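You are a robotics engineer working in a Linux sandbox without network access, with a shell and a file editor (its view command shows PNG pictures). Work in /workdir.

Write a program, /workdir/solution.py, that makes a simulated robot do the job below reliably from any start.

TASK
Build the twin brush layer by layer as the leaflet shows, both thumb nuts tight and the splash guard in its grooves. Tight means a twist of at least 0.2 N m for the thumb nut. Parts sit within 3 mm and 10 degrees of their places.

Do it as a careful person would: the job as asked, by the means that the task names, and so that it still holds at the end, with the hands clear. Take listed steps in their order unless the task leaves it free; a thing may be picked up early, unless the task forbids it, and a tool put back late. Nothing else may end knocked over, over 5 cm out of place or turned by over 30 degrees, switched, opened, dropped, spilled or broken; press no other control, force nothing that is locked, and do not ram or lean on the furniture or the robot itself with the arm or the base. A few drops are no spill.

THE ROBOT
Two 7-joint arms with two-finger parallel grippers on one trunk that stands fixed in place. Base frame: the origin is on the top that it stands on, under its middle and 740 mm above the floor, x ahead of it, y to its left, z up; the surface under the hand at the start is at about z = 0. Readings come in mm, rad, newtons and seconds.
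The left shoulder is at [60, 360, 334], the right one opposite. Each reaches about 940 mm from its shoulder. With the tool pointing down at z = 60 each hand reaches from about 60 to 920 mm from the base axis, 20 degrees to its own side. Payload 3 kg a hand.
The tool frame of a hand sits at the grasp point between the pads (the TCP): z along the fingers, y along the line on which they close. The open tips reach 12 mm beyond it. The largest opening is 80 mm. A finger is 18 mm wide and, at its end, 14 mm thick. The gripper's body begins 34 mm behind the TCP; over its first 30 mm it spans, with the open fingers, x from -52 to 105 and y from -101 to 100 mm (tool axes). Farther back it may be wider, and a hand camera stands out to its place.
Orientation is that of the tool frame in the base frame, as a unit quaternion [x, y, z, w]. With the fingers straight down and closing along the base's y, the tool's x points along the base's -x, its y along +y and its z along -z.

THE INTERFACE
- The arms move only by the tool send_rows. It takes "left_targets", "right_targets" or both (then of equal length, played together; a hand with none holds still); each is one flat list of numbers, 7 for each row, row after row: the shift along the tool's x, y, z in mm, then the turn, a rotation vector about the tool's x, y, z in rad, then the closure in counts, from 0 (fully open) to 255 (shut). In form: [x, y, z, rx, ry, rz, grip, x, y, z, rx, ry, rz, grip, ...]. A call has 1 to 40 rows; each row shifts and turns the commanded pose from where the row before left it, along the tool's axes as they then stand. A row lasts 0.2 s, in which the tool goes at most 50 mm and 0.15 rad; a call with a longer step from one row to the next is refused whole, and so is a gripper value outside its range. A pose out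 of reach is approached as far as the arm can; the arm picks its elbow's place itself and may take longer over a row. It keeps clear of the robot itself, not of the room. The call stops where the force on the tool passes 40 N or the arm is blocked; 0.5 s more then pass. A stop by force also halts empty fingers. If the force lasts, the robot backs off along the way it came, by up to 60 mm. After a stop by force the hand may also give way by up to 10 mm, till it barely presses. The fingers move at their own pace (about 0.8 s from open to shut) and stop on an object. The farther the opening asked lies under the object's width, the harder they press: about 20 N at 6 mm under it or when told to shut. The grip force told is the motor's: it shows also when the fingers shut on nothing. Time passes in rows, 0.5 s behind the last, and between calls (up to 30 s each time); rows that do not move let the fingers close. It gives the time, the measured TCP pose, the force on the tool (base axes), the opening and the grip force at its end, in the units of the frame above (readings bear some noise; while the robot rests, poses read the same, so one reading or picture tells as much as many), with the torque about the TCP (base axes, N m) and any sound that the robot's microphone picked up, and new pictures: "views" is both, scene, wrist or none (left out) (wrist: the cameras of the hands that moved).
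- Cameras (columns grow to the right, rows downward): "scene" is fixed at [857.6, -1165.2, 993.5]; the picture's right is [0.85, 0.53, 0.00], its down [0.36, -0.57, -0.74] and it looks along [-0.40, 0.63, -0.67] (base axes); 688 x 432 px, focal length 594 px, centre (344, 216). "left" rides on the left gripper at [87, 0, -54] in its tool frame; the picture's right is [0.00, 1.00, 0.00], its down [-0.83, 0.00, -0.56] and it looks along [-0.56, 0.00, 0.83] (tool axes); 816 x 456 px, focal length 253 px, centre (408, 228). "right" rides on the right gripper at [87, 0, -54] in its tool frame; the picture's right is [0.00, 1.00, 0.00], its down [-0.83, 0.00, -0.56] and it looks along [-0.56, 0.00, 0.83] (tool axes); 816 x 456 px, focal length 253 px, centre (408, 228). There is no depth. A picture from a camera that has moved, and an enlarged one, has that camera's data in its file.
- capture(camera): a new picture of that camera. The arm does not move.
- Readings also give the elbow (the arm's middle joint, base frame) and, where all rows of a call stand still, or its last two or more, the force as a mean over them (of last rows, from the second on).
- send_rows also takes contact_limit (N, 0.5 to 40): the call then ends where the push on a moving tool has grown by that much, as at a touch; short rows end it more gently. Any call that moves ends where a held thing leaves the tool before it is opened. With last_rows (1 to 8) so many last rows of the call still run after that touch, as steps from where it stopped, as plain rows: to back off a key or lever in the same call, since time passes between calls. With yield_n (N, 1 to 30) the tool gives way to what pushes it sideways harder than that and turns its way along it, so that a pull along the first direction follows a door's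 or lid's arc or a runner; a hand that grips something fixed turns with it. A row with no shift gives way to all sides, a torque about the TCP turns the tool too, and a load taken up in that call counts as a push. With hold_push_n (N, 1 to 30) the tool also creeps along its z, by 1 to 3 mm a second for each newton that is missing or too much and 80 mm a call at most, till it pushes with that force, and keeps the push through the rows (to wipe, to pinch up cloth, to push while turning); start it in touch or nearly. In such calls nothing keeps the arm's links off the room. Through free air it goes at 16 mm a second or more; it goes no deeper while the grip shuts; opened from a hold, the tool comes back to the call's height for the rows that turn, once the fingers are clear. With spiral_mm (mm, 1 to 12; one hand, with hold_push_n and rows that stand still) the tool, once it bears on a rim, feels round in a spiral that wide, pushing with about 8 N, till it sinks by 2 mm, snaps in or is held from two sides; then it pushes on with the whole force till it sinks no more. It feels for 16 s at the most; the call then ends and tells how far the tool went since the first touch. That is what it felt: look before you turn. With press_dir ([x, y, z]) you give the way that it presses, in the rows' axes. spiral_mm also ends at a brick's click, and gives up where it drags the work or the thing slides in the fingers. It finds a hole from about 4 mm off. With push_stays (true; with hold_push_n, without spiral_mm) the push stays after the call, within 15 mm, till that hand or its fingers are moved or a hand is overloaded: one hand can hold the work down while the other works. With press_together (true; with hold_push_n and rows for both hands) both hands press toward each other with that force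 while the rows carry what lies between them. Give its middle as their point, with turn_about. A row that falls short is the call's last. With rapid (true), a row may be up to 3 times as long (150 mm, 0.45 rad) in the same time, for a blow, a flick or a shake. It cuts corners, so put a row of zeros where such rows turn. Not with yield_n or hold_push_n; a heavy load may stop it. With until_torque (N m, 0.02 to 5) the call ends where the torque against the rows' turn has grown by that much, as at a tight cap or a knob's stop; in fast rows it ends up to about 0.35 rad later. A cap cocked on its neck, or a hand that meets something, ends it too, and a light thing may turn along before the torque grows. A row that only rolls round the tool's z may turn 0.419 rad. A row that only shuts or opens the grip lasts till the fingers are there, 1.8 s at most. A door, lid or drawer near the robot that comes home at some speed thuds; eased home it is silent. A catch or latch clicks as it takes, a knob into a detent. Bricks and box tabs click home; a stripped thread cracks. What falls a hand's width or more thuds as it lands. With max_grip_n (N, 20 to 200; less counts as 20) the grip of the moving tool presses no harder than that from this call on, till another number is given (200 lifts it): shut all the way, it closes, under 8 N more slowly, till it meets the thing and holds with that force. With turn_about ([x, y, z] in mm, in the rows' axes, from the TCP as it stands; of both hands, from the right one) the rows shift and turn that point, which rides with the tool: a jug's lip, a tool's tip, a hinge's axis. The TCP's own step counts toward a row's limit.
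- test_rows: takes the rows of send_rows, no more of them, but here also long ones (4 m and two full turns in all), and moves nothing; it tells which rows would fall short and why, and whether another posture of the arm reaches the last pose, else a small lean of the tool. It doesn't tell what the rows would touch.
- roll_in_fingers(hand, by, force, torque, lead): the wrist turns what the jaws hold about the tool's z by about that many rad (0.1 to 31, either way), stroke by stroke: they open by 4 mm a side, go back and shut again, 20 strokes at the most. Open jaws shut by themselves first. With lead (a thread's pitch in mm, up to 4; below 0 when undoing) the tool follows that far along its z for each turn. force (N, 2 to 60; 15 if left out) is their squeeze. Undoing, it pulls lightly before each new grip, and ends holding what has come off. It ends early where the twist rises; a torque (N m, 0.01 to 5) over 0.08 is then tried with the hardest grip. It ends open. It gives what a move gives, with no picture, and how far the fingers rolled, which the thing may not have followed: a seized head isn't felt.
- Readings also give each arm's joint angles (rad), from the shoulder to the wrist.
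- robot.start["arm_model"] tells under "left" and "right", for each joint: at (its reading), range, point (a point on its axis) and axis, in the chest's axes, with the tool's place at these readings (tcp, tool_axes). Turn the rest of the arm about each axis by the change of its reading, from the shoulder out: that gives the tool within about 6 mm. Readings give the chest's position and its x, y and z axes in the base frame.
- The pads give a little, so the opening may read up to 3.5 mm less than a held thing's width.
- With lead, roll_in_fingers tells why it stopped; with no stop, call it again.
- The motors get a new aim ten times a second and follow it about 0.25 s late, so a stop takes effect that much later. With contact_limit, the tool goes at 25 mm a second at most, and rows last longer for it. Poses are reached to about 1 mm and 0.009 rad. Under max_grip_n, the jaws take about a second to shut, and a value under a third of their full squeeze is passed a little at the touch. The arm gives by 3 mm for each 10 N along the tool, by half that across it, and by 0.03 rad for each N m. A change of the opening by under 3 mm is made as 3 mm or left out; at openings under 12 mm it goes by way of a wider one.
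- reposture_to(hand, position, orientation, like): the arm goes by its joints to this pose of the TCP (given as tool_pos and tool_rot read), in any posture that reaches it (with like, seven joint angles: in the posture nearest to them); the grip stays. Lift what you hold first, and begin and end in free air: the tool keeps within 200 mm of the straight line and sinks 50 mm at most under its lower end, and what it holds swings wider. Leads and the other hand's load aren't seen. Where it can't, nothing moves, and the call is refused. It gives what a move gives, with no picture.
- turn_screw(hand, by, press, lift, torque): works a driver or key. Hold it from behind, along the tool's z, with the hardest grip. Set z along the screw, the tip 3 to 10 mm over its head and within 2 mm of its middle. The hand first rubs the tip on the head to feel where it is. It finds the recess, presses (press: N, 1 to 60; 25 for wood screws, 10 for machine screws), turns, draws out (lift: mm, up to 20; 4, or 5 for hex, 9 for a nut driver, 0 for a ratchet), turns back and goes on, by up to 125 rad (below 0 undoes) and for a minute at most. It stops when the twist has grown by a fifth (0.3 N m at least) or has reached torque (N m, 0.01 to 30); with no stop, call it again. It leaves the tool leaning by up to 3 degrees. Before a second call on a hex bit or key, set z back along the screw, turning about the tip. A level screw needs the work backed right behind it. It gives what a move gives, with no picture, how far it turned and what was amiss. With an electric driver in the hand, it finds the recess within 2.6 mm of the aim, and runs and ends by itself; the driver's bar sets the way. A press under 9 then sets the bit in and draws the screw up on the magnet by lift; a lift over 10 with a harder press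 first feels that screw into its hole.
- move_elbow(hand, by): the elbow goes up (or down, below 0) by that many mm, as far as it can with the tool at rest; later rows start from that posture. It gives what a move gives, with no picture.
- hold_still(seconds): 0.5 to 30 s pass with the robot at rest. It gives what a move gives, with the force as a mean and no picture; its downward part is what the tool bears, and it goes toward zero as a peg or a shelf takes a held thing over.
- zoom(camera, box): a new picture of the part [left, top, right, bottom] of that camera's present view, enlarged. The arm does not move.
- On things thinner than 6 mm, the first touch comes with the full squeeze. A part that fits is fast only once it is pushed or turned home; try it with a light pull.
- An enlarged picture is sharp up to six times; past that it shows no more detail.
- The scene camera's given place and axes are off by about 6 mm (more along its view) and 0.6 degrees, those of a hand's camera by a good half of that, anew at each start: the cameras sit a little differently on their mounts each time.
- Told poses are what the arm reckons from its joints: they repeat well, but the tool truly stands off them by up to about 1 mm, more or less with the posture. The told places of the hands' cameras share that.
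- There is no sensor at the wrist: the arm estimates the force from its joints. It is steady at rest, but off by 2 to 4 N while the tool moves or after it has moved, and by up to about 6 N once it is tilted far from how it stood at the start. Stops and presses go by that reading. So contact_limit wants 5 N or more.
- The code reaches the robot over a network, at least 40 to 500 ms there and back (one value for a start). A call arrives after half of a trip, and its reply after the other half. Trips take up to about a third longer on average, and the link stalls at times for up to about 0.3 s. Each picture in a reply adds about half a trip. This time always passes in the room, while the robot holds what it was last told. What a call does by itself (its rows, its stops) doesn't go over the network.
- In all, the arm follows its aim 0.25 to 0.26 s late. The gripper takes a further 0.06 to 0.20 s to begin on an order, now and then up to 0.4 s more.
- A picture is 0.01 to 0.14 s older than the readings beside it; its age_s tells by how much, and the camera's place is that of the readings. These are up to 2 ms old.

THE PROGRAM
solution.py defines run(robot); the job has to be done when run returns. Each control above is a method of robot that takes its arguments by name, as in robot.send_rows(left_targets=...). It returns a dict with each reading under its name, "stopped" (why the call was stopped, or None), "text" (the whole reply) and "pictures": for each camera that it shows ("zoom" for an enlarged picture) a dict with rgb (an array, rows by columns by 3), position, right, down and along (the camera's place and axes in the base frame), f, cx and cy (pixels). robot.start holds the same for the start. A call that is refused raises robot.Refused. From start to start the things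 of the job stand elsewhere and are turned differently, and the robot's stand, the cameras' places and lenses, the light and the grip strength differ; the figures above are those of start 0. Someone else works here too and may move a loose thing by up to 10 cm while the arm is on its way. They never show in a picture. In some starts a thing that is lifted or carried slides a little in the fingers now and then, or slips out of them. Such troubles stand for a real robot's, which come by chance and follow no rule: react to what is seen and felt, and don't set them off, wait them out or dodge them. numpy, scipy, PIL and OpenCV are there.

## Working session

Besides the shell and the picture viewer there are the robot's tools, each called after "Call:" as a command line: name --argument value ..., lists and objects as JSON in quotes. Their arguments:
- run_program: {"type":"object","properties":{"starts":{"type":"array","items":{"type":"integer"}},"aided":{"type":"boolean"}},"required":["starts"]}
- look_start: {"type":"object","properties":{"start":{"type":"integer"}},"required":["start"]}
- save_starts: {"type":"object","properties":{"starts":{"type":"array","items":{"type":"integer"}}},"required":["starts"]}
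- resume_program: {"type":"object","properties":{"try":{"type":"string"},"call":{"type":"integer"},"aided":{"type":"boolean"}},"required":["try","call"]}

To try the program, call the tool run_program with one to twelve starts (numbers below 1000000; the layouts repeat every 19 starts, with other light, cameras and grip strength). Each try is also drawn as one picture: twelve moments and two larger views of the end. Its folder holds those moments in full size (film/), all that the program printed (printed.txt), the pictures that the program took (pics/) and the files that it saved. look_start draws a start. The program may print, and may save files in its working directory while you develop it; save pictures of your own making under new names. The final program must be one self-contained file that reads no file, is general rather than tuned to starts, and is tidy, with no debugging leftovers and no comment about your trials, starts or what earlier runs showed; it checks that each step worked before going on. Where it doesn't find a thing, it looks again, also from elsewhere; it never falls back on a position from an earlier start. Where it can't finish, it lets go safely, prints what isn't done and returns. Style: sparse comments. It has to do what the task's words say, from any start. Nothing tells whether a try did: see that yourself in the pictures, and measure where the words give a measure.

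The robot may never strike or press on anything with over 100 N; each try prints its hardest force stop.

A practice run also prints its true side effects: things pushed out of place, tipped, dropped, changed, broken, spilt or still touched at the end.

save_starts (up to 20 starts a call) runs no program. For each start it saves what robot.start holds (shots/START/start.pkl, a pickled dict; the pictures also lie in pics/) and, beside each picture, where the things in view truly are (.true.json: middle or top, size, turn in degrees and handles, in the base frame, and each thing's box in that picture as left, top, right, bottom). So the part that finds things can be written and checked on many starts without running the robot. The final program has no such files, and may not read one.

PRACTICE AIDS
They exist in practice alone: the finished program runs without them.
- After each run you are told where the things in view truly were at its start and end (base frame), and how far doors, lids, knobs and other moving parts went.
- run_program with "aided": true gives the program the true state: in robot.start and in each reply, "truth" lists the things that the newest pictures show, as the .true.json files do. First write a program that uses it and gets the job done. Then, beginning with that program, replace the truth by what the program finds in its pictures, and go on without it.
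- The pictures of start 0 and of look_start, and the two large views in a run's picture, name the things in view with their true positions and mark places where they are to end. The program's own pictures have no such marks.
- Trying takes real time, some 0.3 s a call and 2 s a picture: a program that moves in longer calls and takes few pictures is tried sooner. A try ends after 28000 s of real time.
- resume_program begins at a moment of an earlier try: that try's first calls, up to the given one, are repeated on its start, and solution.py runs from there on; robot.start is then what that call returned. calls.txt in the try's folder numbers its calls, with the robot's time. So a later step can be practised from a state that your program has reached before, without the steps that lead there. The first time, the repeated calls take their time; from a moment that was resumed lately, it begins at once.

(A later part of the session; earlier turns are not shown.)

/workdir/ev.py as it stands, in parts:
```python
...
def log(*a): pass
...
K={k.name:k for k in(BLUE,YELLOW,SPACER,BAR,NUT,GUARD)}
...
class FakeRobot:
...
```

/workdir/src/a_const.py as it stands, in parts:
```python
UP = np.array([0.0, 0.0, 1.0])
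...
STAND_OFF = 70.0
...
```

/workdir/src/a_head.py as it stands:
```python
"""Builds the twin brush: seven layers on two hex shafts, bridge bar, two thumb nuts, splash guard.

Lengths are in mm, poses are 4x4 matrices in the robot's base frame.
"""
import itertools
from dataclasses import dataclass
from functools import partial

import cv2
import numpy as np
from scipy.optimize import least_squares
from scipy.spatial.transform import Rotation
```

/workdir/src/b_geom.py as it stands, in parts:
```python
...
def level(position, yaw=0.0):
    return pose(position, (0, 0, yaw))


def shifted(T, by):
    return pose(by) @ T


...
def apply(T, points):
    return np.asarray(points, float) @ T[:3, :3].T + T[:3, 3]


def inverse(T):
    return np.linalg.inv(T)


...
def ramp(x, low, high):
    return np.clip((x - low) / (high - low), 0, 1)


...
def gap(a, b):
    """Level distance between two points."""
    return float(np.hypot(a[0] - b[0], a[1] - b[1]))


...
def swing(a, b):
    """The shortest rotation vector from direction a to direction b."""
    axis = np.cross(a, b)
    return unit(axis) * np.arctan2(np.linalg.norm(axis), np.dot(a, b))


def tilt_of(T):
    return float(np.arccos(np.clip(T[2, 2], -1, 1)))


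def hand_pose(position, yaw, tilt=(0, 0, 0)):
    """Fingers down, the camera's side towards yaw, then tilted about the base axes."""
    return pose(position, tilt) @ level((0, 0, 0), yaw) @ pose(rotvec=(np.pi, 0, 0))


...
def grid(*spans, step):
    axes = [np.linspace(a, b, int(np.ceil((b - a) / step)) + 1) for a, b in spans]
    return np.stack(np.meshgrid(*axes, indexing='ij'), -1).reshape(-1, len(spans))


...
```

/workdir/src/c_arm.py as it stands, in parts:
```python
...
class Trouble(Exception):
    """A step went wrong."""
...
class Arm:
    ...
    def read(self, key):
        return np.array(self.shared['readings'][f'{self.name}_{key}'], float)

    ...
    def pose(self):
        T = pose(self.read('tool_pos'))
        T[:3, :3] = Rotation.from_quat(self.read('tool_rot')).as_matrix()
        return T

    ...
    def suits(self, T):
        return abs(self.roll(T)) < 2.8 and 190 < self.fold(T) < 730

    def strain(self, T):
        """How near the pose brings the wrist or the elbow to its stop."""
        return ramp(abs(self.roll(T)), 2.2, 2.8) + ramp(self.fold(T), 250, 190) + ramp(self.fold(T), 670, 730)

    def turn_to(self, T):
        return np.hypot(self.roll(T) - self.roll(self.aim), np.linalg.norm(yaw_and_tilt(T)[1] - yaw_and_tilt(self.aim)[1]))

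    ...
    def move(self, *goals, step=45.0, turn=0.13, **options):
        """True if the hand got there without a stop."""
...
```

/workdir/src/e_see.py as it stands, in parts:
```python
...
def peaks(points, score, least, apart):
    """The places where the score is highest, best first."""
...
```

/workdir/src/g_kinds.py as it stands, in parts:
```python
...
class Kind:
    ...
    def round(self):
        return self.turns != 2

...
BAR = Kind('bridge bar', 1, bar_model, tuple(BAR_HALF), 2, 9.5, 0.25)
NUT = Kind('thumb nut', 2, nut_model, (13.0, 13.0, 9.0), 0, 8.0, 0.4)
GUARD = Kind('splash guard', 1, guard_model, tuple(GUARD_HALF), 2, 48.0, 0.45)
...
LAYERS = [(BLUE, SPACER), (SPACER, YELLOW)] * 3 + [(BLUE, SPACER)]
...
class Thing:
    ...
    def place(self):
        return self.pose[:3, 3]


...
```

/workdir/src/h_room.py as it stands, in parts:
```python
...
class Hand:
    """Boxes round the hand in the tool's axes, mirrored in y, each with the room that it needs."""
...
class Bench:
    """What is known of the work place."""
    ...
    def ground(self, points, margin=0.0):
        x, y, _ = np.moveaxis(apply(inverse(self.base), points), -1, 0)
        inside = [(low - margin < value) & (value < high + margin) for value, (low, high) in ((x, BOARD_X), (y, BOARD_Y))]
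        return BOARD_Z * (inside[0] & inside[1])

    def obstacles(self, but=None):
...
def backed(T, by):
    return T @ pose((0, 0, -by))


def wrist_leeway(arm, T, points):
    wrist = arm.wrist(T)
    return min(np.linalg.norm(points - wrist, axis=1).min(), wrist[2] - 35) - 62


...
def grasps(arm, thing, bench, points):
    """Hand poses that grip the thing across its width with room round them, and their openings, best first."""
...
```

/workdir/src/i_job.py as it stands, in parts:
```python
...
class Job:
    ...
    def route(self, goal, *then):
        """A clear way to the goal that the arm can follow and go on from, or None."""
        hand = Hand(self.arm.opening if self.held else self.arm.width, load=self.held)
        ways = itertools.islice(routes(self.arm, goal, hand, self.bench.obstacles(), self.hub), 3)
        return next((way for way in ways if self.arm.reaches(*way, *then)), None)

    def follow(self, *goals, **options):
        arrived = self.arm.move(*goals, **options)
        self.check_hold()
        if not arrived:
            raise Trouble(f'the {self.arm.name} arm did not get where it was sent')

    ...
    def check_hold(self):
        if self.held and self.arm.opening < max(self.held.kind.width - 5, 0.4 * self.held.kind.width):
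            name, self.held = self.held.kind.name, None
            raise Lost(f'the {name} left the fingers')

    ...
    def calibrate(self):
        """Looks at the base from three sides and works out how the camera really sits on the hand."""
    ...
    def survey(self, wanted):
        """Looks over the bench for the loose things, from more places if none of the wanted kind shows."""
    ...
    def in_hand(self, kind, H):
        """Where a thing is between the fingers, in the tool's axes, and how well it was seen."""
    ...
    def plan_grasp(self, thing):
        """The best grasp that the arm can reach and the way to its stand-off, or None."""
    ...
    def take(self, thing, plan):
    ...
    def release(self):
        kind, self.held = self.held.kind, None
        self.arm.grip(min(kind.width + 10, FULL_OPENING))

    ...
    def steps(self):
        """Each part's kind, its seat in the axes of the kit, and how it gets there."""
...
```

```bash
cd /workdir && cat src/h_room.py src/i_job.py src/dev_log.py
```

```text
# ---------------------------------------------------------------- keeping clear

class Hand:
    """Boxes round the hand in the tool's axes, mirrored in y, each with the room that it needs."""

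    def __init__(self, opening, between=0.0, sweep=0.0, load=None):
        self.opening, inner, outer = opening, between / 2, opening / 2
        rows = [(-9, inner, -8, 9, outer + 14, 12, 2.5), (-10, inner, -20, 10, outer + 21, -8, 3),
                (-11, inner, -34, 11, outer + 28, -20, 3), (-24, 0, -112, 24, 102, -34, 4),
                (-53, 0, -112, -24, 19, -46, 4), (24, 0, -112, 80, 14, -70, 4), (73, 0, -112, 113, 24, -50, 4),
                (-46, 0, -160, 46, 46, -100, 5), (-30, 0, -160, 30, 92, -112, 5), (-60, 0, -280, 60, 60, -160, 8)]
        if load is not None:
            corners = apply(load.pose, load.kind.corners())
            rows.append((*corners.min(0), *corners.max(0), 3))
        rows = np.array(rows, float)
        self.low, self.high, self.need = rows[:, :3] - sweep * UP, rows[:, 3:6], rows[:, 6]
        self.corners = np.array([[(x, side * high[1], high[2]) for x in (low[0], high[0]) for side in (-1, 1)]
                                 for low, high in zip(self.low, self.high)])
        self.soles = grid((-9, 9), (inner, outer + 14), (12, 12), step=9)
        self.soles = np.vstack([self.soles, self.soles * (1, -1, 1)])

    def gaps(self, T, points):
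        """Each box's distance from the nearest of the points."""
        q = (points - T[:3, 3]) @ T[:3, :3]
        q[:, 1] = np.abs(q[:, 1])
        q = q[np.all((q > self.low.min(0) - 40) & (q < self.high.max(0) + 40), 1)]
        beyond = np.maximum(np.maximum(self.low[:, None] - q, q - self.high[:, None]), 0)
        return np.sqrt(np.min(np.sum(beyond ** 2, 2), 1, initial=1600.0))

    def room(self, T, points):
        """The smallest gap as a multiple of what is needed there."""
        body = apply(T, self.corners[3:])[..., 2].min() - BOARD_Z
        return min(np.min(self.gaps(T, points) / self.need), body / 6)

    def leeway(self, T, points):
        """The smallest gap in mm to tall things and to the height that loose parts reach."""
        return min(self.gaps(T, points).min(), apply(T, self.corners)[..., 2].min() - 35)


class Bench:
    """What is known of the work place."""

    def __init__(self):
        self.base = None
        self.loose = []
        self.fitted = []

    @property
    def built(self):
        return max([PLATE_Z] + [part.pose[2, 3] + part.kind.half[2] for part in self.fitted if part.kind is not GUARD])

    def ground(self, points, margin=0.0):
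        x, y, _ = np.moveaxis(apply(inverse(self.base), points), -1, 0)
        inside = [(low - margin < value) & (value < high + margin) for value, (low, high) in ((x, BOARD_X), (y, BOARD_Y))]
        return BOARD_Z * (inside[0] & inside[1])

    def obstacles(self, but=None):
        own = [grid((-84, 84), (-56, 71), (PLATE_Z, PLATE_Z), step=7)]
        for side in (-1, 1):
            own += [column(7, PLATE_Z, SHOULDER_Z) + (side * SHAFT_X, 0, 0), column(4, SHOULDER_Z, TIP_Z) + (side * SHAFT_X, 0, 0),
                    grid((57, 72), (43, 57), (PLATE_Z, POST_Z), step=7) * (side, 1, 1),
                    grid((16, 24), (-120, -80), (16, 16), step=8) * (side, 1, 1)]
        leaflet = grid((-245, 240), (BOARD_Y[1] + 15,) * 2, (0, 275), step=14)
        leaflet[:, 1] += 0.6 * leaflet[:, 2]
        own += [leaflet, grid((-600, 600), (360, 360), (0, 250), step=25), grid((-600, 600), (360, 560), (250, 250), step=25)]
        own += [apply(part.pose, part.kind.skin()) for part in self.fitted]
        points = [apply(self.base, np.vstack(own)), column(50, 0, 115, 10), column(28, 115, 330, 12)]
        for thing in self.loose:
            if thing is not but:
                points.append(apply(thing.pose, thing.kind.skin()))
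                if thing.kind is GUARD:
                    points.append(apply(thing.pose, grid((-41, 41), (-12, 12), (-30, -30), step=6)))
        return np.vstack(points)


def backed(T, by):
    return T @ pose((0, 0, -by))


def wrist_leeway(arm, T, points):
    wrist = arm.wrist(T)
    return min(np.linalg.norm(points - wrist, axis=1).min(), wrist[2] - 35) - 62


def routes(arm, goal, hand, points, hub):
    """Ways to the goal that keep clear of things, shortest first."""
    height = TRAVEL_Z + hand.high[:, 2].max() - 12
    points = points[points[:, 2] > 35]

    def exits(T):
        rise = height - T[2, 3]
        if rise < 5:
            return [[]]
        return [[], [raised_to(T, height)]] + ([[backed(T, rise / -T[2, 2])]] if T[2, 2] > -0.98 else [])

    def leeway(T):
        return min(hand.leeway(T, points), wrist_leeway(arm, T, points))

    def length(way):
        return sum(np.linalg.norm(b[:3, 3] - a[:3, 3]) for a, b in zip([arm.aim] + way, way))

    ways = [out + via + back + [goal] for out in exits(arm.aim) for via in ([], [raised_to(hub, height)]) for back in exits(goal)]
    enough = min(20.0, leeway(arm.aim) - 1, leeway(goal) - 1)
    for way in sorted(ways, key=length):
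        if all(arm.suits(T) and leeway(T) >= enough for T in arm.path(way, 20, 0.15)):
            yield way


def grasps(arm, thing, bench, points):
    """Hand poses that grip the thing across its width with room round them, and their openings, best first."""
    kind, normal = thing.kind, thing.pose[:3, 2]
    frame = pose(thing.place, swing(UP, normal)) if kind.round else thing.pose
    yaws = np.arange(0, 2 * np.pi, np.pi / 12 if kind.round else np.pi)
    found = []
    for aside in (0, -6, 6, -13, 13) if kind is BAR else (0,):
        hand = Hand(kind.width + 12 + 2 * abs(aside), kind.width - 6, STAND_OFF)
        for yaw, lean in itertools.product(yaws, np.radians((0, 12, -12, 24, -24, 35, -35, 45, -45))):
            height = kind.grip_z + 12 * np.cos(lean) + 9 * abs(np.sin(lean)) - 12
            T = frame @ hand_pose((0, aside, height), yaw) @ pose(rotvec=(0, lean, 0))
            soles = apply(T, hand.soles)
            lift = max(0.0, np.max(bench.ground(soles, 3.0) + 1.8 - soles[:, 2])) / normal[2]
            T = shifted(T, lift * normal)
            if lift > 5 or T[2, 2] > -0.6 or not (arm.suits(T) and arm.suits(backed(T, STAND_OFF))):
                continue
            room = hand.room(T, points)
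            if room >= 1 and wrist_leeway(arm, T, points) > 10:
                awkward = (10 if kind is NUT else 3) * abs(lean) + 0.2 * lift + 0.05 * abs(aside)
                strain = arm.strain(T) + arm.strain(backed(T, STAND_OFF)) + 0.25 * arm.turn_to(T)
                found.append((min(room, 3.5) - awkward - strain, T, hand.opening))
    return [(T, opening) for _, T, opening in sorted(found, key=lambda f: -f[0])]


# ---------------------------------------------------------------- the job

class Lost(Trouble):
    """A thing is not where it was thought to be."""


class Job:
    # Where the hand looks over the board from: x, y, z and the camera's side, in the axes of the kit.
    LOOKOUTS = ([(330, -40, 330, 180), (60, -60, 330, 180), (-60, -20, 330, 0), (-280, 150, 330, 0)],
                [(-330, 20, 300, 270), (-120, 130, 330, 270), (120, 60, 330, 270), (330, -120, 330, 270), (90, -160, 380, 330)])

    def __init__(self, robot):
        shared = {'readings': robot.start}
        self.robot, self.bench = robot, Bench()
        self.right, self.left = Arm(robot, 'right', shared), Arm(robot, 'left', shared)
        self.arm = self.right
        self.held = None  # its pose is in the tool's axes

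    # ------------------------------------------------------------ getting about

    def over(self, x, y, z, yaw):
        return self.bench.base @ hand_pose((x, y, z), np.radians(yaw))

    @property
    def hub(self):
        place = apply(self.bench.base, (0, 0, TRAVEL_Z))
        return hand_pose(place, heading(place - self.arm.shoulder) + np.pi + self.arm.easy_roll)

    def route(self, goal, *then):
        """A clear way to the goal that the arm can follow and go on from, or None."""
        hand = Hand(self.arm.opening if self.held else self.arm.width, load=self.held)
        ways = itertools.islice(routes(self.arm, goal, hand, self.bench.obstacles(), self.hub), 3)
        return next((way for way in ways if self.arm.reaches(*way, *then)), None)

    def follow(self, *goals, **options):
        arrived = self.arm.move(*goals, **options)
        self.check_hold()
        if not arrived:
            raise Trouble(f'the {self.arm.name} arm did not get where it was sent')

    def travel(self, goal):
        way = self.route(goal)
        if way is None:
            raise Trouble(f'the {self.arm.name} arm found no clear way')
        self.follow(*way)

    def check_hold(self):
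        if self.held and self.arm.opening < max(self.held.kind.width - 5, 0.4 * self.held.kind.width):
            name, self.held = self.held.kind.name, None
            raise Lost(f'the {name} left the fingers')

    def park(self, arm):
        side = 1 if arm is self.left else -1
        arm.go(raised_to(arm.aim, max(arm.aim[2, 3], 400)))
        spot = (280, 260, 420) if arm is self.left else (200, -760, 400)
        arm.go(hand_pose(spot, heading(spot - arm.shoulder) + np.pi))

    # ------------------------------------------------------------ looking

    def base_view(self):
        corners = [grid((-85, 85), (-55, 70), (20, 20), step=200), grid((-35, 35), (-8, 8), (150, 150), step=200)]
        return self.arm.zoom(apply(self.bench.base, np.vstack(corners)))

    def find_base(self):
        points = lattice((100, 900), (-800, 400), PLATE_Z, 4.0)
        for position, yaw in (((380, -330, 400), 200), ((330, -80, 400), 225), ((330, -560, 400), 160)):
            self.arm.go(hand_pose(position, np.radians(yaw)))
            plan = Plan(self.arm.look(), points)
            for spot in peaks(points, plan.likeness('base') * plan.steep, 0.15, 120)[:3]:
                view = self.arm.zoom(spot + grid((-110, 110), (-110, 110), (0, 100), step=300))
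                guesses = [level(spot * (1, 1, 0), a) for a in np.radians(np.arange(0, 360, 3))]
                shifts = grid((-32, 32), (-32, 32), (0, 0), step=2.0)
                base, quality = best_fit([view], base_model, guesses, shifts, 6, 1.8, (0, 1, 2, 5))
                if quality > 0.5:
                    self.bench.base = raised_to(base, 0.0)
                    return
        raise Trouble('the base was not found')

    def calibrate(self):
        """Looks at the base from three sides and works out how the camera really sits on the hand."""
        arm, base = self.arm, self.bench.base
        anchors = np.array([(x, y, z) for x in (-45, 45) for y, z in ((0, TIP_Z), (0, 70), (GROOVE_Y, POST_Z))])
        guesses = [base @ level((0, 0, z), a) for a in (-0.03, 0, 0.03) for z in (-6, 0, 6)]
        sights = []
        for roll in np.radians((110, 0, -110, -55, 55)) * np.sign(arm.easy_roll):
            arm.go(raised_to(self.hub, 215) @ level((0, 0, 0), -roll))
            view = self.base_view()
            T, quality = best_fit([view], partial(base_model, built=self.bench.built), guesses,
                                  grid((-12, 12), (-12, 12), (0, 0), step=1.0), 3, 0.9)
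            if quality > 0.45:
                sights.append((view.told, apply(inverse(view.camera) @ T, anchors)))
            if len(sights) == 3:
                break
        else:
            raise Trouble('the base could not be measured')

        def misses(x):
            rows = [x[:3] / (3, 3, 6), x[3:6] / 0.007]
            for told, seen in sights:
                due = apply(inverse(told @ pose(x[:3], x[3:6])) @ level((*x[6:8], 0), x[8]), anchors)
                rows.append((seen[:, :2] - due[:, :2] / due[:, 2:] * seen[:, 2:]).ravel() / 0.3)
            return np.concatenate(rows)

        x = least_squares(misses, np.r_[np.zeros(6), base[:2, 3], heading(base[:3, 0])], x_scale='jac').x
        arm.correction, self.bench.base = pose(x[:3], x[3:6]), level((*x[6:8], 0), x[8])
        arm.calibrated = True
        log('calibrated', x[:3], np.degrees(x[3:6]), x[6:8], np.degrees(x[8]))  # dev

    def measure_base(self):
        """Takes the base's place anew from where the hand stands."""
        model = partial(base_model, built=self.bench.built)
        base, quality = best_fit([self.base_view()], model, [self.bench.base], grid((-4, 4), (-4, 4), (0, 0), step=0.8), 1, free=(0, 1, 5))
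        log('base', quality, (inverse(self.bench.base) @ base)[:2, 3], np.degrees(heading(base[:3, 0])))  # dev
        if quality > 0.45:
            self.bench.base = base

    def survey(self, wanted):
        """Looks over the bench for the loose things, from more places if none of the wanted kind shows."""
        views = []
        for lookouts in self.LOOKOUTS:
            for lookout in lookouts:
                way = self.route(self.over(*lookout))
                if way:
                    self.follow(*way)
                    views.append(self.arm.look())
            keep('survey', views, base=self.bench.base, fitted=[(t.kind.name, t.pose) for t in self.bench.fitted])  # dev
            self.bench.loose = spot_things(views, self.bench)
            log('survey', [(t.kind.name[:3], *t.place.round().astype(int).tolist()) for t in self.bench.loose])  # dev
            if any(thing.kind is wanted for thing in self.bench.loose):
                return
        raise Trouble(f'no {wanted.name} was found')

    def examine(self, thing, within):
        """Measures a loose thing from where the hand stands."""
        view = self.arm.zoom(apply(thing.pose, thing.kind.corners(within + 4)))
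        T, quality = identify([view], thing.kind, thing.place, within)
        keep('examine', [view], kind=thing.kind.name, guess=thing.pose, T=T, quality=quality)  # dev
        log('examine', thing.kind.name, quality, T[:3, 3], np.degrees(tilt_of(T)))  # dev
        if quality < 0.5:
            raise Lost(f'the {thing.kind.name} is no longer where it was seen')
        thing.pose = T

    def in_hand(self, kind, H):
        """Where a thing is between the fingers, in the tool's axes, and how well it was seen."""
        arm = self.arm
        view = arm.zoom(apply(arm.pose @ H, kind.corners(6)))
        tool = arm.tool_in(view)
        T = refine([view], kind.model, tool @ H)
        quality = support(view, kind.model, T)
        if quality < 0.6:
            turns = [level((0, 0, 0), a) for a in ((0, -0.26, 0.26, 0.52) if kind.turns == 6 else (0,))]
            guesses = [tool @ pose(rotvec=(0, pitch, 0)) @ H @ turn for pitch in np.radians(np.arange(-24, 25, 6)) for turn in turns]
            shifts = grid((-8, 8), (-3, 3), (-3, 9), step=1.0) @ tool[:3, :3].T
            T, quality = max((T, quality), best_fit([view], kind.model, guesses, shifts, 4), key=lambda fit: fit[1])
        keep('in_hand', [view], kind=kind.name, guess=tool @ H, T=T, quality=quality, tool=tool)  # dev
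        seen = inverse(tool) @ T
        if not kind.turns:
            seen = pose(seen[:3, 3], swing(H[:3, 2], seen[:3, 2])) @ shifted(H, -H[:3, 3])
        log('in hand', kind.name, quality, seen[:3, 3], 'change', (seen - H)[:3, 3], np.degrees(rotvec_of(seen @ inverse(H))))  # dev
        return seen, quality

    # ------------------------------------------------------------ taking and putting down

    def plan_grasp(self, thing):
        """The best grasp that the arm can reach and the way to its stand-off, or None."""
        for T, opening in grasps(self.arm, thing, self.bench, self.bench.obstacles(thing))[:25]:
            self.arm.width = opening
            way = self.route(backed(T, STAND_OFF), T)
            if way:
                return T, way
        return None

    def take(self, thing, plan):
        arm, kind = self.arm, thing.kind
        for within in (16, 6, 6):
            grasp, way = plan
            self.follow(*way)
            self.examine(thing, within)
            plan = self.plan_grasp(thing)
            if plan is None:
                raise Trouble(f'the {kind.name} cannot be gripped where it lies')
            if arm.turn_to(plan[0]) < 0.3 and len(plan[1]) == 1:
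                break
        grasp, way = plan
        log('grasp', grasp[:3, 3], 'roll', np.degrees(arm.roll(grasp)), 'tilt', 180 - np.degrees(tilt_of(grasp)), 'rel', 180 - np.degrees(tilt_of(inverse(grasp) @ thing.pose)), 'fold', arm.fold(grasp), 'room', Hand(arm.width, kind.width - 6, STAND_OFF).room(grasp, self.bench.obstacles(thing)))  # dev
        self.follow(*way, backed(grasp, 38))
        arrived = arm.move(grasp, step=6, contact_limit=8)
        H, quality = self.in_hand(kind, inverse(arm.pose) @ thing.pose)
        miss = inverse(grasp) @ (arm.pose @ H - thing.pose)
        if not arrived or quality < 0.45 or np.linalg.norm(miss[:3, 3]) > 4:
            arm.go(backed(arm.aim, STAND_OFF))
            raise Lost(f'the {kind.name} was not between the fingers')
        arm.grip(max(kind.width - 12, 0))
        self.bench.loose.remove(thing)
        self.held = Thing(kind, shifted(H, (0, -H[1, 3], 0)))
        log('gripped', arm.opening, arm.read('finger_force'))  # dev
        arm.move(shifted(arm.aim, 12 * UP), backed(shifted(arm.aim, 12 * UP), STAND_OFF - 12), step=20)
        self.check_hold()

    def fetch(self, kind):
        """Ends with a thing of this kind in the hand."""
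        if not any(thing.kind is kind for thing in self.bench.loose):
            self.survey(kind)
        for thing in [thing for thing in self.bench.loose if thing.kind is kind]:
            plan = self.plan_grasp(thing)
            if plan:
                return self.take(thing, plan)
            log('NO PLAN', thing.kind.name, thing.place)  # dev
        raise Trouble(f'no {kind.name} can be gripped')

    def release(self):
        kind, self.held = self.held.kind, None
        self.arm.grip(min(kind.width + 10, FULL_OPENING))

    # ------------------------------------------------------------ fitting

    def plan_fitting(self, seat, entry_z, highest):
        """Chooses the held thing's turn and the height to let it go at; gives that pose of the thing and the way there."""
        arm, kind, H = self.arm, self.held.kind, self.held.pose
        hand, points = Hand(kind.width + 10, kind.width - 2, 30), self.bench.obstacles()
        options = []
        for yaw in np.arange(0, 2 * np.pi, 2 * np.pi / (kind.turns or 12)):
            for z in np.arange(seat[2, 3], highest + 0.1, 2.0):
                target = raised_to(seat, z) @ level((0, 0, 0), yaw)
                T = self.bench.base @ target @ inverse(H)
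                if z > 100 - 30 * (kind is GUARD) and arm.suits(T) and hand.room(T, points) > 0.55:
                    room = hand.room(shifted(T, 10 * UP), points)
                    options.append((min(room, 3) - 0.1 * z - 0.25 * arm.turn_to(T) - arm.strain(T), target, T))
                    break
        for _, target, T in sorted(options, key=lambda option: -option[0]):
            way = self.route(shifted(T, (entry_z - target[2, 3]) * UP), T)
            if way:
                return target, way
        raise Trouble(f'the {kind.name} cannot be fitted as it is held')

    def tool_for(self, target):
        return self.bench.base @ target @ inverse(self.held.pose)

    def line_up(self, target):
        """Measures the held thing and brings it to the target, which is in the axes of the kit."""
        for _ in range(3):
            H, quality = self.in_hand(self.held.kind, self.held.pose)
            if quality < 0.4:
                raise Trouble(f'the {self.held.kind.name} does not sit well in the fingers')
            change = inverse(self.held.pose) @ H
            self.held.pose = H
            self.follow(self.tool_for(target), step=10)
            if np.linalg.norm(change[:3, 3]) < 2.5 and np.linalg.norm(rotvec_of(change)) < 0.1:
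                return

    def lower(self, target, limit=8.0):
        """Lowers the held thing till it is at the target or meets something; tells how far above it is left."""
        goal = self.tool_for(target)
        self.arm.move(goal, step=4, contact_limit=limit)
        self.check_hold()
        log('lowered', (self.arm.pose - goal)[:3, 3], self.arm.read('ft_force'), self.arm.shared['readings']['stopped'] is not None)  # dev
        return self.arm.pose[2, 3] - goal[2, 3]

    def stack(self, seat):
        """Threads the held ring, spacer or bar onto the shafts and lets it slide home."""
        kind = self.held.kind
        entry_z = TIP_Z + kind.half[2] + 8
        target, way = self.plan_fitting(seat, entry_z, max(seat[2, 3], SHOULDER_Z + 1))
        self.follow(*way)
        for twist in (0, 0, 0.1, -0.1, 0.2, -0.2):
            turned = target @ level((0, 0, 0), twist * (kind is not BAR))
            self.line_up(raised_to(turned, entry_z))
            if self.lower(turned) < 2.5:
                break
            self.follow(self.tool_for(raised_to(turned, entry_z)), step=10)
        else:
            raise Trouble(f'the {kind.name} does not go onto the shaft')
        self.release()
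        self.follow(shifted(self.arm.aim, 50 * UP), raised_to(self.arm.aim, TRAVEL_Z))
        self.bench.fitted.append(Thing(kind, raised_to(target, seat[2, 3])))
        keep('stacked', [self.base_view()], kind=kind.name, seat=self.bench.base @ self.bench.fitted[-1].pose)  # dev

    def screw_on(self, seat):
        entry_z = TIP_Z + NUT.half[2] + 5
        target, way = self.plan_fitting(raised_to(seat, entry_z - 8), entry_z, entry_z)
        self.follow(*way)
        self.line_up(raised_to(target, entry_z))
        self.arm.settle(self.tool_for(raised_to(target, entry_z)))
        self.lower(raised_to(target, entry_z - 12), 5.0)
        for _ in range(5):
            reply = self.robot.roll_in_fingers(hand=self.arm.name, by=31, force=15, torque=NUT_TORQUE, lead=THREAD_LEAD)
            self.arm.note(reply)
            log('roll', self.arm.pose[:3, 3], reply['text'][:400], sorted(reply) if _ == 0 else '')  # dev
            keep('rolled', [self.arm.zoom(apply(self.bench.base @ raised_to(seat, 148), NUT.corners(20)))])  # dev
        self.release()
        self.follow(raised_to(self.arm.aim, TRAVEL_Z))
        self.bench.fitted.append(Thing(NUT, seat))

    def slot_in(self, seat):
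        entry_z = POST_Z + GUARD_HALF[2] + 6
        target, way = self.plan_fitting(seat, entry_z, seat[2, 3] + 6)
        self.follow(*way)
        self.line_up(raised_to(target, entry_z))
        self.arm.settle(self.tool_for(raised_to(target, entry_z)))
        keep('guard', [self.arm.look()])  # dev
        self.lower(shifted(target, -2 * UP))
        self.release()
        self.follow(raised_to(self.arm.aim, TRAVEL_Z))
        self.bench.fitted.append(Thing(GUARD, seat))

    def steps(self):
        """Each part's kind, its seat in the axes of the kit, and how it gets there."""
        steps = [(kind, level((side * SHAFT_X, 0, PLATE_Z + LAYER * (k + 0.5)), np.pi / 2), self.stack)
                 for k, layer in enumerate(LAYERS) for side, kind in zip((-1, 1), layer)]
        top = PLATE_Z + LAYER * len(LAYERS)
        steps.append((BAR, level((0, 0, top + BAR_HALF[2])), self.stack))
        steps += [(NUT, level((side * SHAFT_X, 0, top + 2 * BAR_HALF[2] + NUT.half[2])), self.screw_on) for side in (-1, 1)]
        return steps + [(GUARD, level((0, GROOVE_Y, PLATE_Z + GUARD_HALF[2])), self.slot_in)]

    def build(self):
        self.park(self.left)
        self.right.go(raised_to(self.right.aim, 400))
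        self.find_base()
        self.calibrate()
        for kind, seat, fit in self.steps()[FIRST:]:
            for _ in range(4):
                try:
                    log('STEP', kind.name, seat[:3, 3], self.arm.shared['readings']['time'])  # dev
                    self.fetch(kind)
                    fit(seat)
                    self.arm.raise_elbow()
                    self.measure_base()
                    break
                except Lost as trouble:
                    print(trouble)
                    self.arm.grip(FULL_OPENING)
                    self.survey(kind)
        self.travel(raised_to(self.hub, 330))


def run(robot):
    try:  # dev
        Job(robot).build()
    finally:  # dev
        dump()  # dev
import pickle as _pickle
_kept = []
_file = None
def _fmt(x):
    if isinstance(x, np.ndarray): return '[' + ' '.join('%.1f' % v for v in x.ravel()) + ']'
    if isinstance(x, (float, np.floating)): return '%.2f' % x
    return str(x)
def log(*a):
    global _file
    _file = _file or open('log.txt', 'w')
    print(*map(_fmt, a), file=_file, flush=True)
def keep(tag, views, **more):
    pack = lambda v: {**{k: x for k, x in v.__dict__.items() if k not in ('toned', 'rgb')}, 'jpg': cv2.imencode('.jpg', v.rgb, [cv2.IMWRITE_JPEG_QUALITY, 97, cv2.IMWRITE_JPEG_SAMPLING_FACTOR, cv2.IMWRITE_JPEG_SAMPLING_FACTOR_444])[1]}
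    _kept.append(dict(tag=tag, views=[pack(v) for v in views], **more))
def dump():
    _pickle.dump(_kept, open('kept.pkl', 'wb'))
```

```bash
cd /workdir && cat ev.py plan_all.py mont.py; ls runs; ls shots/0 shots/0/pics
```

```text
import glob,pickle,sys,os,cv2,numpy as np,build
from mont import mont
exec(compile(build.text(True,'FIRST=0'),'core','exec'),globals())
def log(*a): pass
def V(d):
    v=View.__new__(View); v.__dict__.update(d)
    if 'jpg' in d: v.rgb=cv2.imdecode(d['jpg'],1)
    return v
def kept(pat):
    for f in sorted(glob.glob(f'/workdir/runs/{pat}/kept.pkl')): yield f.split('/')[-2],pickle.load(open(f,'rb'))
K={k.name:k for k in(BLUE,YELLOW,SPACER,BAR,NUT,GUARD)}
def overlay(v,model,T,col=(255,0,0),k=1):
    im=cv2.resize(v.rgb,None,fx=k,fy=k,interpolation=cv2.INTER_CUBIC)
    for p in (trace(v,visible(v,model,T),T)[0]+.5)*k-.5: cv2.circle(im,(int(round(p[0]*16)),int(round(p[1]*16))),18,col,-1,cv2.LINE_AA,4)
    return im
class FakeRobot:
    class Refused(Exception): pass
    def __init__(s,n): s.start=pickle.load(open(f'/workdir/shots/{n}/start.pkl','rb'))
    def test_rows(s,**k): return dict(text='every row is in reach')
from ev import *
import json
for n in range(19):
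    J=Job(FakeRobot(n)); T={}
    for f in glob.glob(f'shots/{n}/pics/*.true.json'):
        j=json.load(open(f))
        for t in (j if isinstance(j,list) else j['things']): T[tuple(t['centre'])]=t
    B=J.bench.base=level(np.array((427.8,-251,0))-35*(n==1)*np.array([1,1,0]),-np.pi/4)
    for t in T.values():
        k=K.get(t['name'].replace(' brush',''))
        if not k: continue
        c=np.array(t['centre']); l=apply(inverse(B),c); P=level(c,np.radians(t['yaw']))
        if t['tilt']>3:
            out=min([(420-l[0],(1,0,0)),(l[0]+420,(-1,0,0)),(170-l[1],(0,1,0)),(l[1]+150,(0,-1,0))],key=lambda x:abs(x[0]))[1]
            P=pose(c,np.cross(UP,B[:3,:3]@out)*np.radians(t['tilt']))@level((0,0,0),np.radians(t['yaw']))
        J.bench.loose.append(Thing(k,P))
    if not any(t.kind is GUARD for t in J.bench.loose): J.bench.loose.append(Thing(GUARD,B@level((-305,100,59))))
    full=[Thing(k,s) for k,s,_ in J.steps()[:14]]
    o=[]
    for t in J.bench.loose:
        r=[]
        for fitted in([],full):
            J.bench.fitted=fitted; J.arm.aim=J.hub; pl=J.plan_grasp(t)
            r.append(pl and (round(180-np.degrees(tilt_of(inverse(pl[0])@t.pose))),round(Hand(J.arm.width,t.kind.width-6,70).room(pl[0],J.bench.obstacles(t)),1)))
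        if t.kind is BAR and n>1: continue
        if None in r or max(x[0] for x in r)>(24 if t.kind is not NUT else 0) or min(x[1] for x in r)<1.5:
            L=J.left; L.aim=L.pose; g=grasps(L,t,J.bench,J.bench.obstacles(t))
            o.append('%s(%d,%d) %s L%d'%(t.kind.name[:3],*t.place[:2],str(r).replace('np.float64',''),len(g)))
    print(n,len(J.bench.loose),'; '.join(o),flush=True)
import sys
from PIL import Image, ImageDraw
def mont(paths, out, cols=2, scale=1.0, labels=None):
    ims=[Image.open(p).convert('RGB') if isinstance(p,str) else (p if isinstance(p,Image.Image) else Image.fromarray(p)) for p in paths]
    ims=[i.resize((int(i.width*scale),int(i.height*scale)),Image.LANCZOS) for i in ims]
    w=max(i.width for i in ims);h=max(i.height for i in ims)
    rows=(len(ims)+cols-1)//cols
    M=Image.new('RGB',(w*cols,h*rows))
    for k,i in enumerate(ims):
        M.paste(i,((k%cols)*w,(k//cols)*h))
        t=labels[k] if labels else (paths[k] if isinstance(paths[k],str) else str(k))
        ImageDraw.Draw(M).text(((k%cols)*w+3,(k//cols)*h+3),str(t)[-40:],fill=(255,255,0))
    M.save(out)
if __name__=='__main__':
    mont(sys.argv[4:],sys.argv[1],int(sys.argv[2]),float(sys.argv[3]))
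002_start2
003_start2
004_start2
005_start2
006_start2
007_start17
008_start17
009_start1
009_start13
009_start16
009_start4
009_start5
009_start9
010_start4
011_start0
011_start10
011_start12
011_start3
011_start7
011_start8
012_start4
shots/0:
pics
start.pkl

shots/0/pics:
000_left.json
000_left.png
000_left.true.json
000_right.json
000_right.png
000_right.true.json
000_scene.json
000_scene.png
000_scene.true.json
```

View /workdir/start0/pics/000_scene.png

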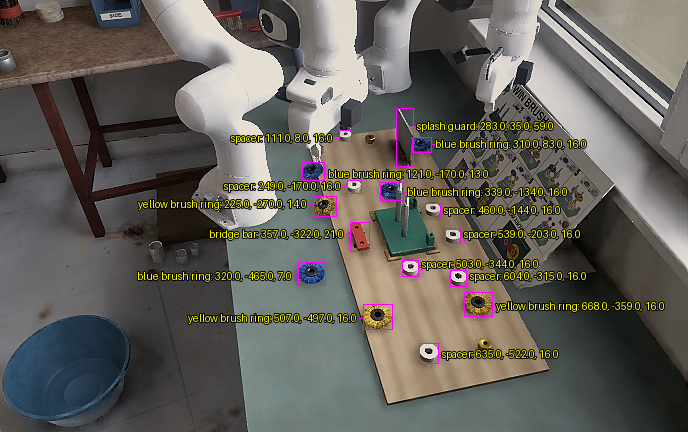

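```bash
cd /workdir && python3 - <<'EOF'
import re
p='src/h_room.py'; s=open(p).read()
s=s.replace("""                (-11, inner, -34, 11, outer + 28, -20, 3), (-24, 0, -112, 24, 102, -34, 4),
""","""                (-11, inner, -34, 11, outer + 28, -20, 3), (-24, 0, -112, 24, 93, -34, 4), (-17, 93, -112, 17, 102, -34, 4),
""")
s=s.replace("for aside in (0, -6, 6, -13, 13) if kind is BAR else (0,):","for aside in (0, -7, 7, -14, 14, -20, 20) if kind is BAR else (0,):")
s=s.replace("np.radians((0, 12, -12, 24, -24, 35, -35, 45, -45))","np.radians((0, 8, 16, 25, 35, 45))")
s=s.replace("found.append((min(room, 3.5) - awkward - strain, T, hand.opening))","found.append((min(room, 3.0) - awkward - strain, T, hand.opening))")
s=s.replace("""    return [(T, opening) for _, T, opening in sorted(found, key=lambda f: -f[0])]
""","""    return sorted(found, key=lambda grasp: -grasp[0])


def free_spots(bench, kind, fetcher):
    \"\"\"Places where a thing can lie flat and be taken again with an upright hand, best first.\"\"\"
    points, margin = bench.obstacles(), kind.half[0] + 8
    spots = apply(bench.base, grid((-400, 400), (-260, 130), (0, 0), step=15))
    spots = spots[bench.ground(spots, margin) == bench.ground(spots, -margin)]
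    spots[:, 2] = bench.ground(spots)
    room, headroom = (cKDTree(some[:, :2]).query(spots[:, :2])[0] for some in (points, points[points[:, 2] > 45]))
    reach = np.linalg.norm(spots[:, :2] - fetcher.shoulder[:2], axis=1)
    ease = ramp(reach, 290, 380) * ramp(reach, 760, 640)
    score = 2 * ramp(room - margin, 0, 45) + ramp(headroom, 60, 200) + 2 * ease + 0.3 * (spots[:, 2] > 0)
    return peaks(spots[None], np.where((room > margin) & (ease > 0), score, 0)[None], 0, 40)
""")
open(p,'w').write(s)
p='src/a_head.py'; s=open(p).read()
s=s.replace("from scipy.spatial.transform","from scipy.spatial import cKDTree\nfrom scipy.spatial.transform")
open(p,'w').write(s)
p='src/i_job.py'; s=open(p).read()
s=s.replace("for T, opening in grasps(self.arm","for _, T, opening in grasps(self.arm")
s=s.replace("""    # ------------------------------------------------------------ fitting
""","""    def plan_put_down(self):
        arm, kind, H = self.arm, self.held.kind, self.held.pose
        hand, points = Hand(kind.width + 14, kind.width - 2, STAND_OFF), self.bench.obstacles()
        for spot in free_spots(self.bench, kind, self.right)[:20]:
            options = []
            for yaw in np.arange(0, 2 * np.pi, np.pi / 12):
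                target = level(spot + kind.half[2] * UP, yaw)
                T = target @ inverse(H)
                room = hand.room(T, points)
                if room > 1.5 and arm.suits(T) and arm.suits(shifted(T, 40 * UP)):
                    options.append((min(room, 4) - 0.25 * arm.turn_to(T) - 2 * arm.strain(T), target, T))
            for _, target, T in sorted(options, key=lambda option: -option[0])[:2]:
                way = self.route(shifted(T, 40 * UP), T)
                if way:
                    return target, way
        raise Trouble(f'there is no place to put the {kind.name} down')

    def put_down(self):
        arm, kind = self.arm, self.held.kind
        self.held.pose = self.in_hand(kind, self.held.pose)[0]
        target, way = self.plan_put_down()
        self.follow(*way)
        self.held.pose = self.in_hand(kind, self.held.pose)[0]
        goal = target @ inverse(self.held.pose)
        self.follow(shifted(goal, 25 * UP))
        arm.move(shifted(goal, -0.5 * UP), step=4, contact_limit=6)
        log('put down', target[:3, 3], (arm.pose - goal)[:3, 3], arm.read('ft_force'))  # dev
        self.check_hold()
        self.release()
        self.bench.loose.append(Thing(kind, target))
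        self.follow(backed(arm.aim, STAND_OFF))

    def make_room(self):
        \"\"\"Moves those things aside that the finished stacks would keep the hand from.\"\"\"
        later = Bench()
        later.base, later.fitted = self.bench.base, [Thing(kind, seat) for kind, seat, _ in self.steps()[:2 * len(LAYERS)]]
        now = Bench()
        now.base = later.base
        for thing in list(self.bench.loose):
            if grasps(self.arm, thing, now, now.obstacles()) and not grasps(self.arm, thing, later, later.obstacles()):
                log('MAKE ROOM', thing.kind.name, thing.place)  # dev
                self.take(thing, self.plan_grasp(thing))
                self.put_down()

    # ------------------------------------------------------------ fitting
""")
s=s.replace("""        self.calibrate()
        for kind""","""        self.calibrate()
        self.survey(BAR)
        self.make_room()
        for kind""")
s=s.replace("""        for _ in range(5):
            reply = self.robot.roll_in""","""        for _ in range(4):
            reply = self.robot.roll_in""")
open(p,'w').write(s)
EOF
cat > plan_all.py <<'EOF'
from ev import *
import json,time
def layout(n):
    J=Job(FakeRobot(n)); T={}
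    for f in glob.glob(f'shots/{n}/pics/*.true.json'):
        j=json.load(open(f))
        for t in (j if isinstance(j,list) else j['things']): T[tuple(t['centre'])]=t
    B=J.bench.base=level(np.array((427.8,-251,0))-35*(n==1)*np.array([1,1,0]),-np.pi/4)
    for t in T.values():
        k=K.get(t['name'].replace(' brush',''))
        if not k: continue
        c=np.array(t['centre']); l=apply(inverse(B),c); P=level(c,np.radians(t['yaw']))
        if t['tilt']>3:
            out=min([(420-l[0],(1,0,0)),(l[0]+420,(-1,0,0)),(170-l[1],(0,1,0)),(l[1]+150,(0,-1,0))],key=lambda x:abs(x[0]))[1]
            P=pose(c,np.cross(UP,B[:3,:3]@out)*np.radians(t['tilt']))@level((0,0,0),np.radians(t['yaw']))
        J.bench.loose.append(Thing(k,P))
    if not any(t.kind is GUARD for t in J.bench.loose): J.bench.loose.append(Thing(GUARD,B@level((-305,100,59))))
    return J
if __name__=='__main__':
  for n in range(19):
    J=layout(n)
    full=[Thing(k,s) for k,s,_ in J.steps()[:14]]
    o=[]
    for t in J.bench.loose:
        r=[]
        for fitted in([],full):
            J.bench.fitted=fitted; J.arm.aim=J.hub; pl=J.plan_grasp(t)
            r.append(pl and (round(180-np.degrees(tilt_of(inverse(pl[0])@t.pose))),round(Hand(J.arm.width,t.kind.width-6,70).room(pl[0],J.bench.obstacles(t)),1))+((J.arm.width,) if t.kind is BAR else ()))
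        if t.kind is BAR and r[0] and r[0][1]>2 and n>1: continue
        if None in r or max(x[0] for x in r)>(25 if t.kind is not NUT else 0) or min(x[1] for x in r)<1.5:
            L=J.left; L.aim=L.pose; g=grasps(L,t,J.bench,J.bench.obstacles(t))
            o.append('%s(%d,%d) %s L%d'%(t.kind.name[:3],*t.place[:2],str(r).replace('np.float64',''),len(g)))
    J.bench.fitted=[]
    print(n,len(J.bench.loose),'; '.join(o),'| spot',apply(inverse(J.bench.base),free_spots(J.bench,BAR,J.right)[0]).round(),flush=True)
EOF
time python3 plan_all.py
```

```text
0 16 yel(225,-270) [(45, (4.3)), (45, (3.6))] L42; blu(121,-170) [(45, (4.2)), (45, (4.2))] L46; blu(310,83) [None, None] L0; bri(357,-322) [(16, (2.8), (78.0)), None] L0 | spot [ 207. -260.    0.]
1 16 blu(283,-425) [(35, (3.3)), (35, (3.3))] L16; spa(691,-337) [None, None] L0; blu(100,-232) [(45, (3.1)), (45, (3.1))] L85; blu(281,46) [None, None] L0; bri(322,-357) [None, None] L0 | spot [326. -20.   9.]
2 16 blu(221,-353) [(35, (2.5)), (35, (2.5))] L89; spa(40,-208) [(35, (2.5)), (35, (2.5))] L87 | spot [281. -95.   9.]
3 16 blu(120,-184) [(45, (3.0)), (45, (3.0))] L65; spa(319,78) [None, None] L0; blu(212,-285) [(45, (2.8)), (45, (2.6))] L107; blu(226,21) [(35, (2.4)), (35, (2.4))] L5 | spot [356.  10.   9.]
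4 16 blu(270,-341) [(35, (3.2)), (35, (3.2))] L67; spa(78,-126) [None, None] L20 | spot [ 356. -260.    0.]
5 16 spa(322,53) [None, None] L0 | spot [281. -95.   9.]
6 16 blu(301,-369) [(35, (3.1)), (35, (3.4))] L54; spa(303,-40) [None, None] L4; spa(92,-148) [(45, (4.4)), (45, (4.4))] L50; bri(357,-322) [None, None] L0 | spot [356.  25.   9.]
7 16 blu(208,-290) [(35, (2.5)), (35, (2.5))] L28 | spot [341.  10.   9.]
8 16 yel(294,-368) [(35, (3.0)), (35, (3.2))] L72; blu(164,-195) [(35, (4.0)), (35, (4.0))] L118; bri(357,-322) [None, None] L0 | spot [222. -95.   9.]
9 16 blu(248,-294) [(45, (4.1)), (45, (2.6))] L43; spa(323,57) [None, None] L0; blu(247,-14) [(0, (1.3)), (0, (1.3))] L10 | spot [326. -95.   9.]
10 16 yel(241,-364) [(35, (2.5)), (35, (2.5))] L86; spa(298,85) [None, None] L0; spa(45,-160) [(35, (2.3)), (35, (2.3))] L46 | spot [341.  25.   9.]
11 16 blu(250,-304) [(45, (3.5)), (35, (4.0))] L49; blu(498,-156) [(8, (2.8)), (0, (1.4))] L20; blu(146,-192) [(45, (3.1)), (45, (3.1))] L47 | spot [ 207. -260.    0.]
12 16 blu(214,-260) [(45, (4.3)), (45, (3.8))] L46; spa(285,93) [None, None] L0; blu(119,-207) [(35, (2.5)), (35, (2.5))] L41 | spot [281. -95.   9.]
13 16 blu(90,-202) [(35, (2.5)), (35, (2.5))] L89 | spot [311. -80.   9.]
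14 16 spa(100,-121) [(35, (3.3)), (35, (3.3))] L57 | spot [356.  -5.   9.]
15 16  | spot [341. -95.   9.]
16 16 blu(216,-262) [(45, (4.3)), (45, (3.7))] L45; blu(104,-164) [(45, (3.1)), (45, (3.1))] L72 | spot [252. -35.   9.]
17 16 blu(201,-246) [(45, (4.3)), (45, (4.3))] L44; blu(76,-206) [(35, (2.5)), (35, (2.5))] L86 | spot [296.  -5.   9.]
18 16 blu(197,-247) [(45, (4.9)), (45, (4.9))] L44; blu(239,-357) [(35, (2.5)), (35, (2.5))] L88 | spot [341.  -5.   9.]
real	1m46.174s
user	1m42.627s
sys	0m3.202s
```

```bash
cd /workdir && cat > s.py <<'EOF'
from plan_all import *
cases=[(0,310,83),(1,691,-337),(1,281,46),(3,319,78),(5,322,53),(9,323,57),(10,298,85),(12,285,93),(4,78,-126),(6,303,-40),(9,247,-14)]
for n,x,y in cases:
    J=layout(n); t=min(J.bench.loose,key=lambda t:gap(t.place,(x,y)))
    pts=J.bench.obstacles(t); arm=J.right
    J.bench.loose=[u for u in J.bench.loose if u.kind is GUARD]; pts2=J.bench.obstacles(t)
    print(n,t.kind.name,apply(inverse(J.bench.base),t.place).round(), round(np.degrees(tilt_of(t.pose))))
    frame=pose(t.place,swing(UP,t.pose[:3,2])); hand=Hand(t.kind.width+12,t.kind.width-6,70)
    for P in (pts,pts2):
      o=[]
      for lean in (-35,-24,-16,-8,0,8,16,25,35,45,55):
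        best=(0,None)
        for yaw in np.arange(0,360,7.5):
            l=np.radians(lean); h=7+12*np.cos(l)+9*abs(np.sin(l))-12
            T=frame@hand_pose((0,0,h),np.radians(yaw))@pose(rotvec=(0,l,0))
            if arm.suits(T) and arm.suits(backed(T,70)) and wrist_leeway(arm,T,P)>10:
                best=max(best,(round(float(hand.room(T,P)),1),float(yaw+45)),key=lambda b:b[0])
        if best[0]>0.5: o.append('%d:%.1f@%d'%(lean,*best))
      print('    ',*o)
EOF
python3 s.py
```

```text
0 blue ring [-319.  153.   16.] 0
     -24:2.7@97 -16:3.2@90 -8:1.3@90
     -24:2.7@97 -16:3.2@90 -8:1.3@90
1 spacer [247. 175.  14.] 27
     -35:1.9@277 55:1.4@120
     -35:1.9@277 55:1.4@120
1 blue ring [-314.  156.   16.] 0
     -24:2.3@97 -16:3.6@82 -8:2.2@90
     -24:2.3@97 -16:3.6@82 -8:2.2@90
3 spacer [-310.  156.   16.] 0
     -24:2.4@97 -16:3.5@82 -8:2.0@90
     -24:2.4@97 -16:3.5@82 -8:2.0@90
5 spacer [-290.  140.   16.] 0
     -24:1.5@90
     -24:1.5@90
9 spacer [-292.  144.   16.] 0
     -24:2.2@105 -16:1.0@90
     -24:2.2@105 -16:1.0@90
10 spacer [-329.  146.   16.] 0
     -24:2.7@75 -16:1.5@90
     -24:2.7@75 -16:1.5@90
12 spacer [-344.  142.   16.] 0
     -24:2.7@90 -16:0.6@90
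     -24:2.7@90 -16:0.6@90
4 spacer [-336. -159.   13.] 22
     45:1.5@247 55:2.1@247
     45:1.5@247 55:2.1@247
6 spacer [-237.   61.   16.] 0
     -24:0.9@300 -16:0.7@330 25:0.6@75 35:0.8@90 45:2.0@75
     -24:1.9@270 -16:0.7@330 25:0.6@75 35:0.8@90 45:2.0@75
9 blue ring [-295.   40.   16.] 0
     -24:2.7@247 -16:5.0@270 -8:3.1@270 0:1.3@270 35:3.8@90 45:2.0@75
     -24:2.7@247 -16:5.0@270 -8:3.1@270 0:1.3@270 35:3.8@90 45:2.0@75
```

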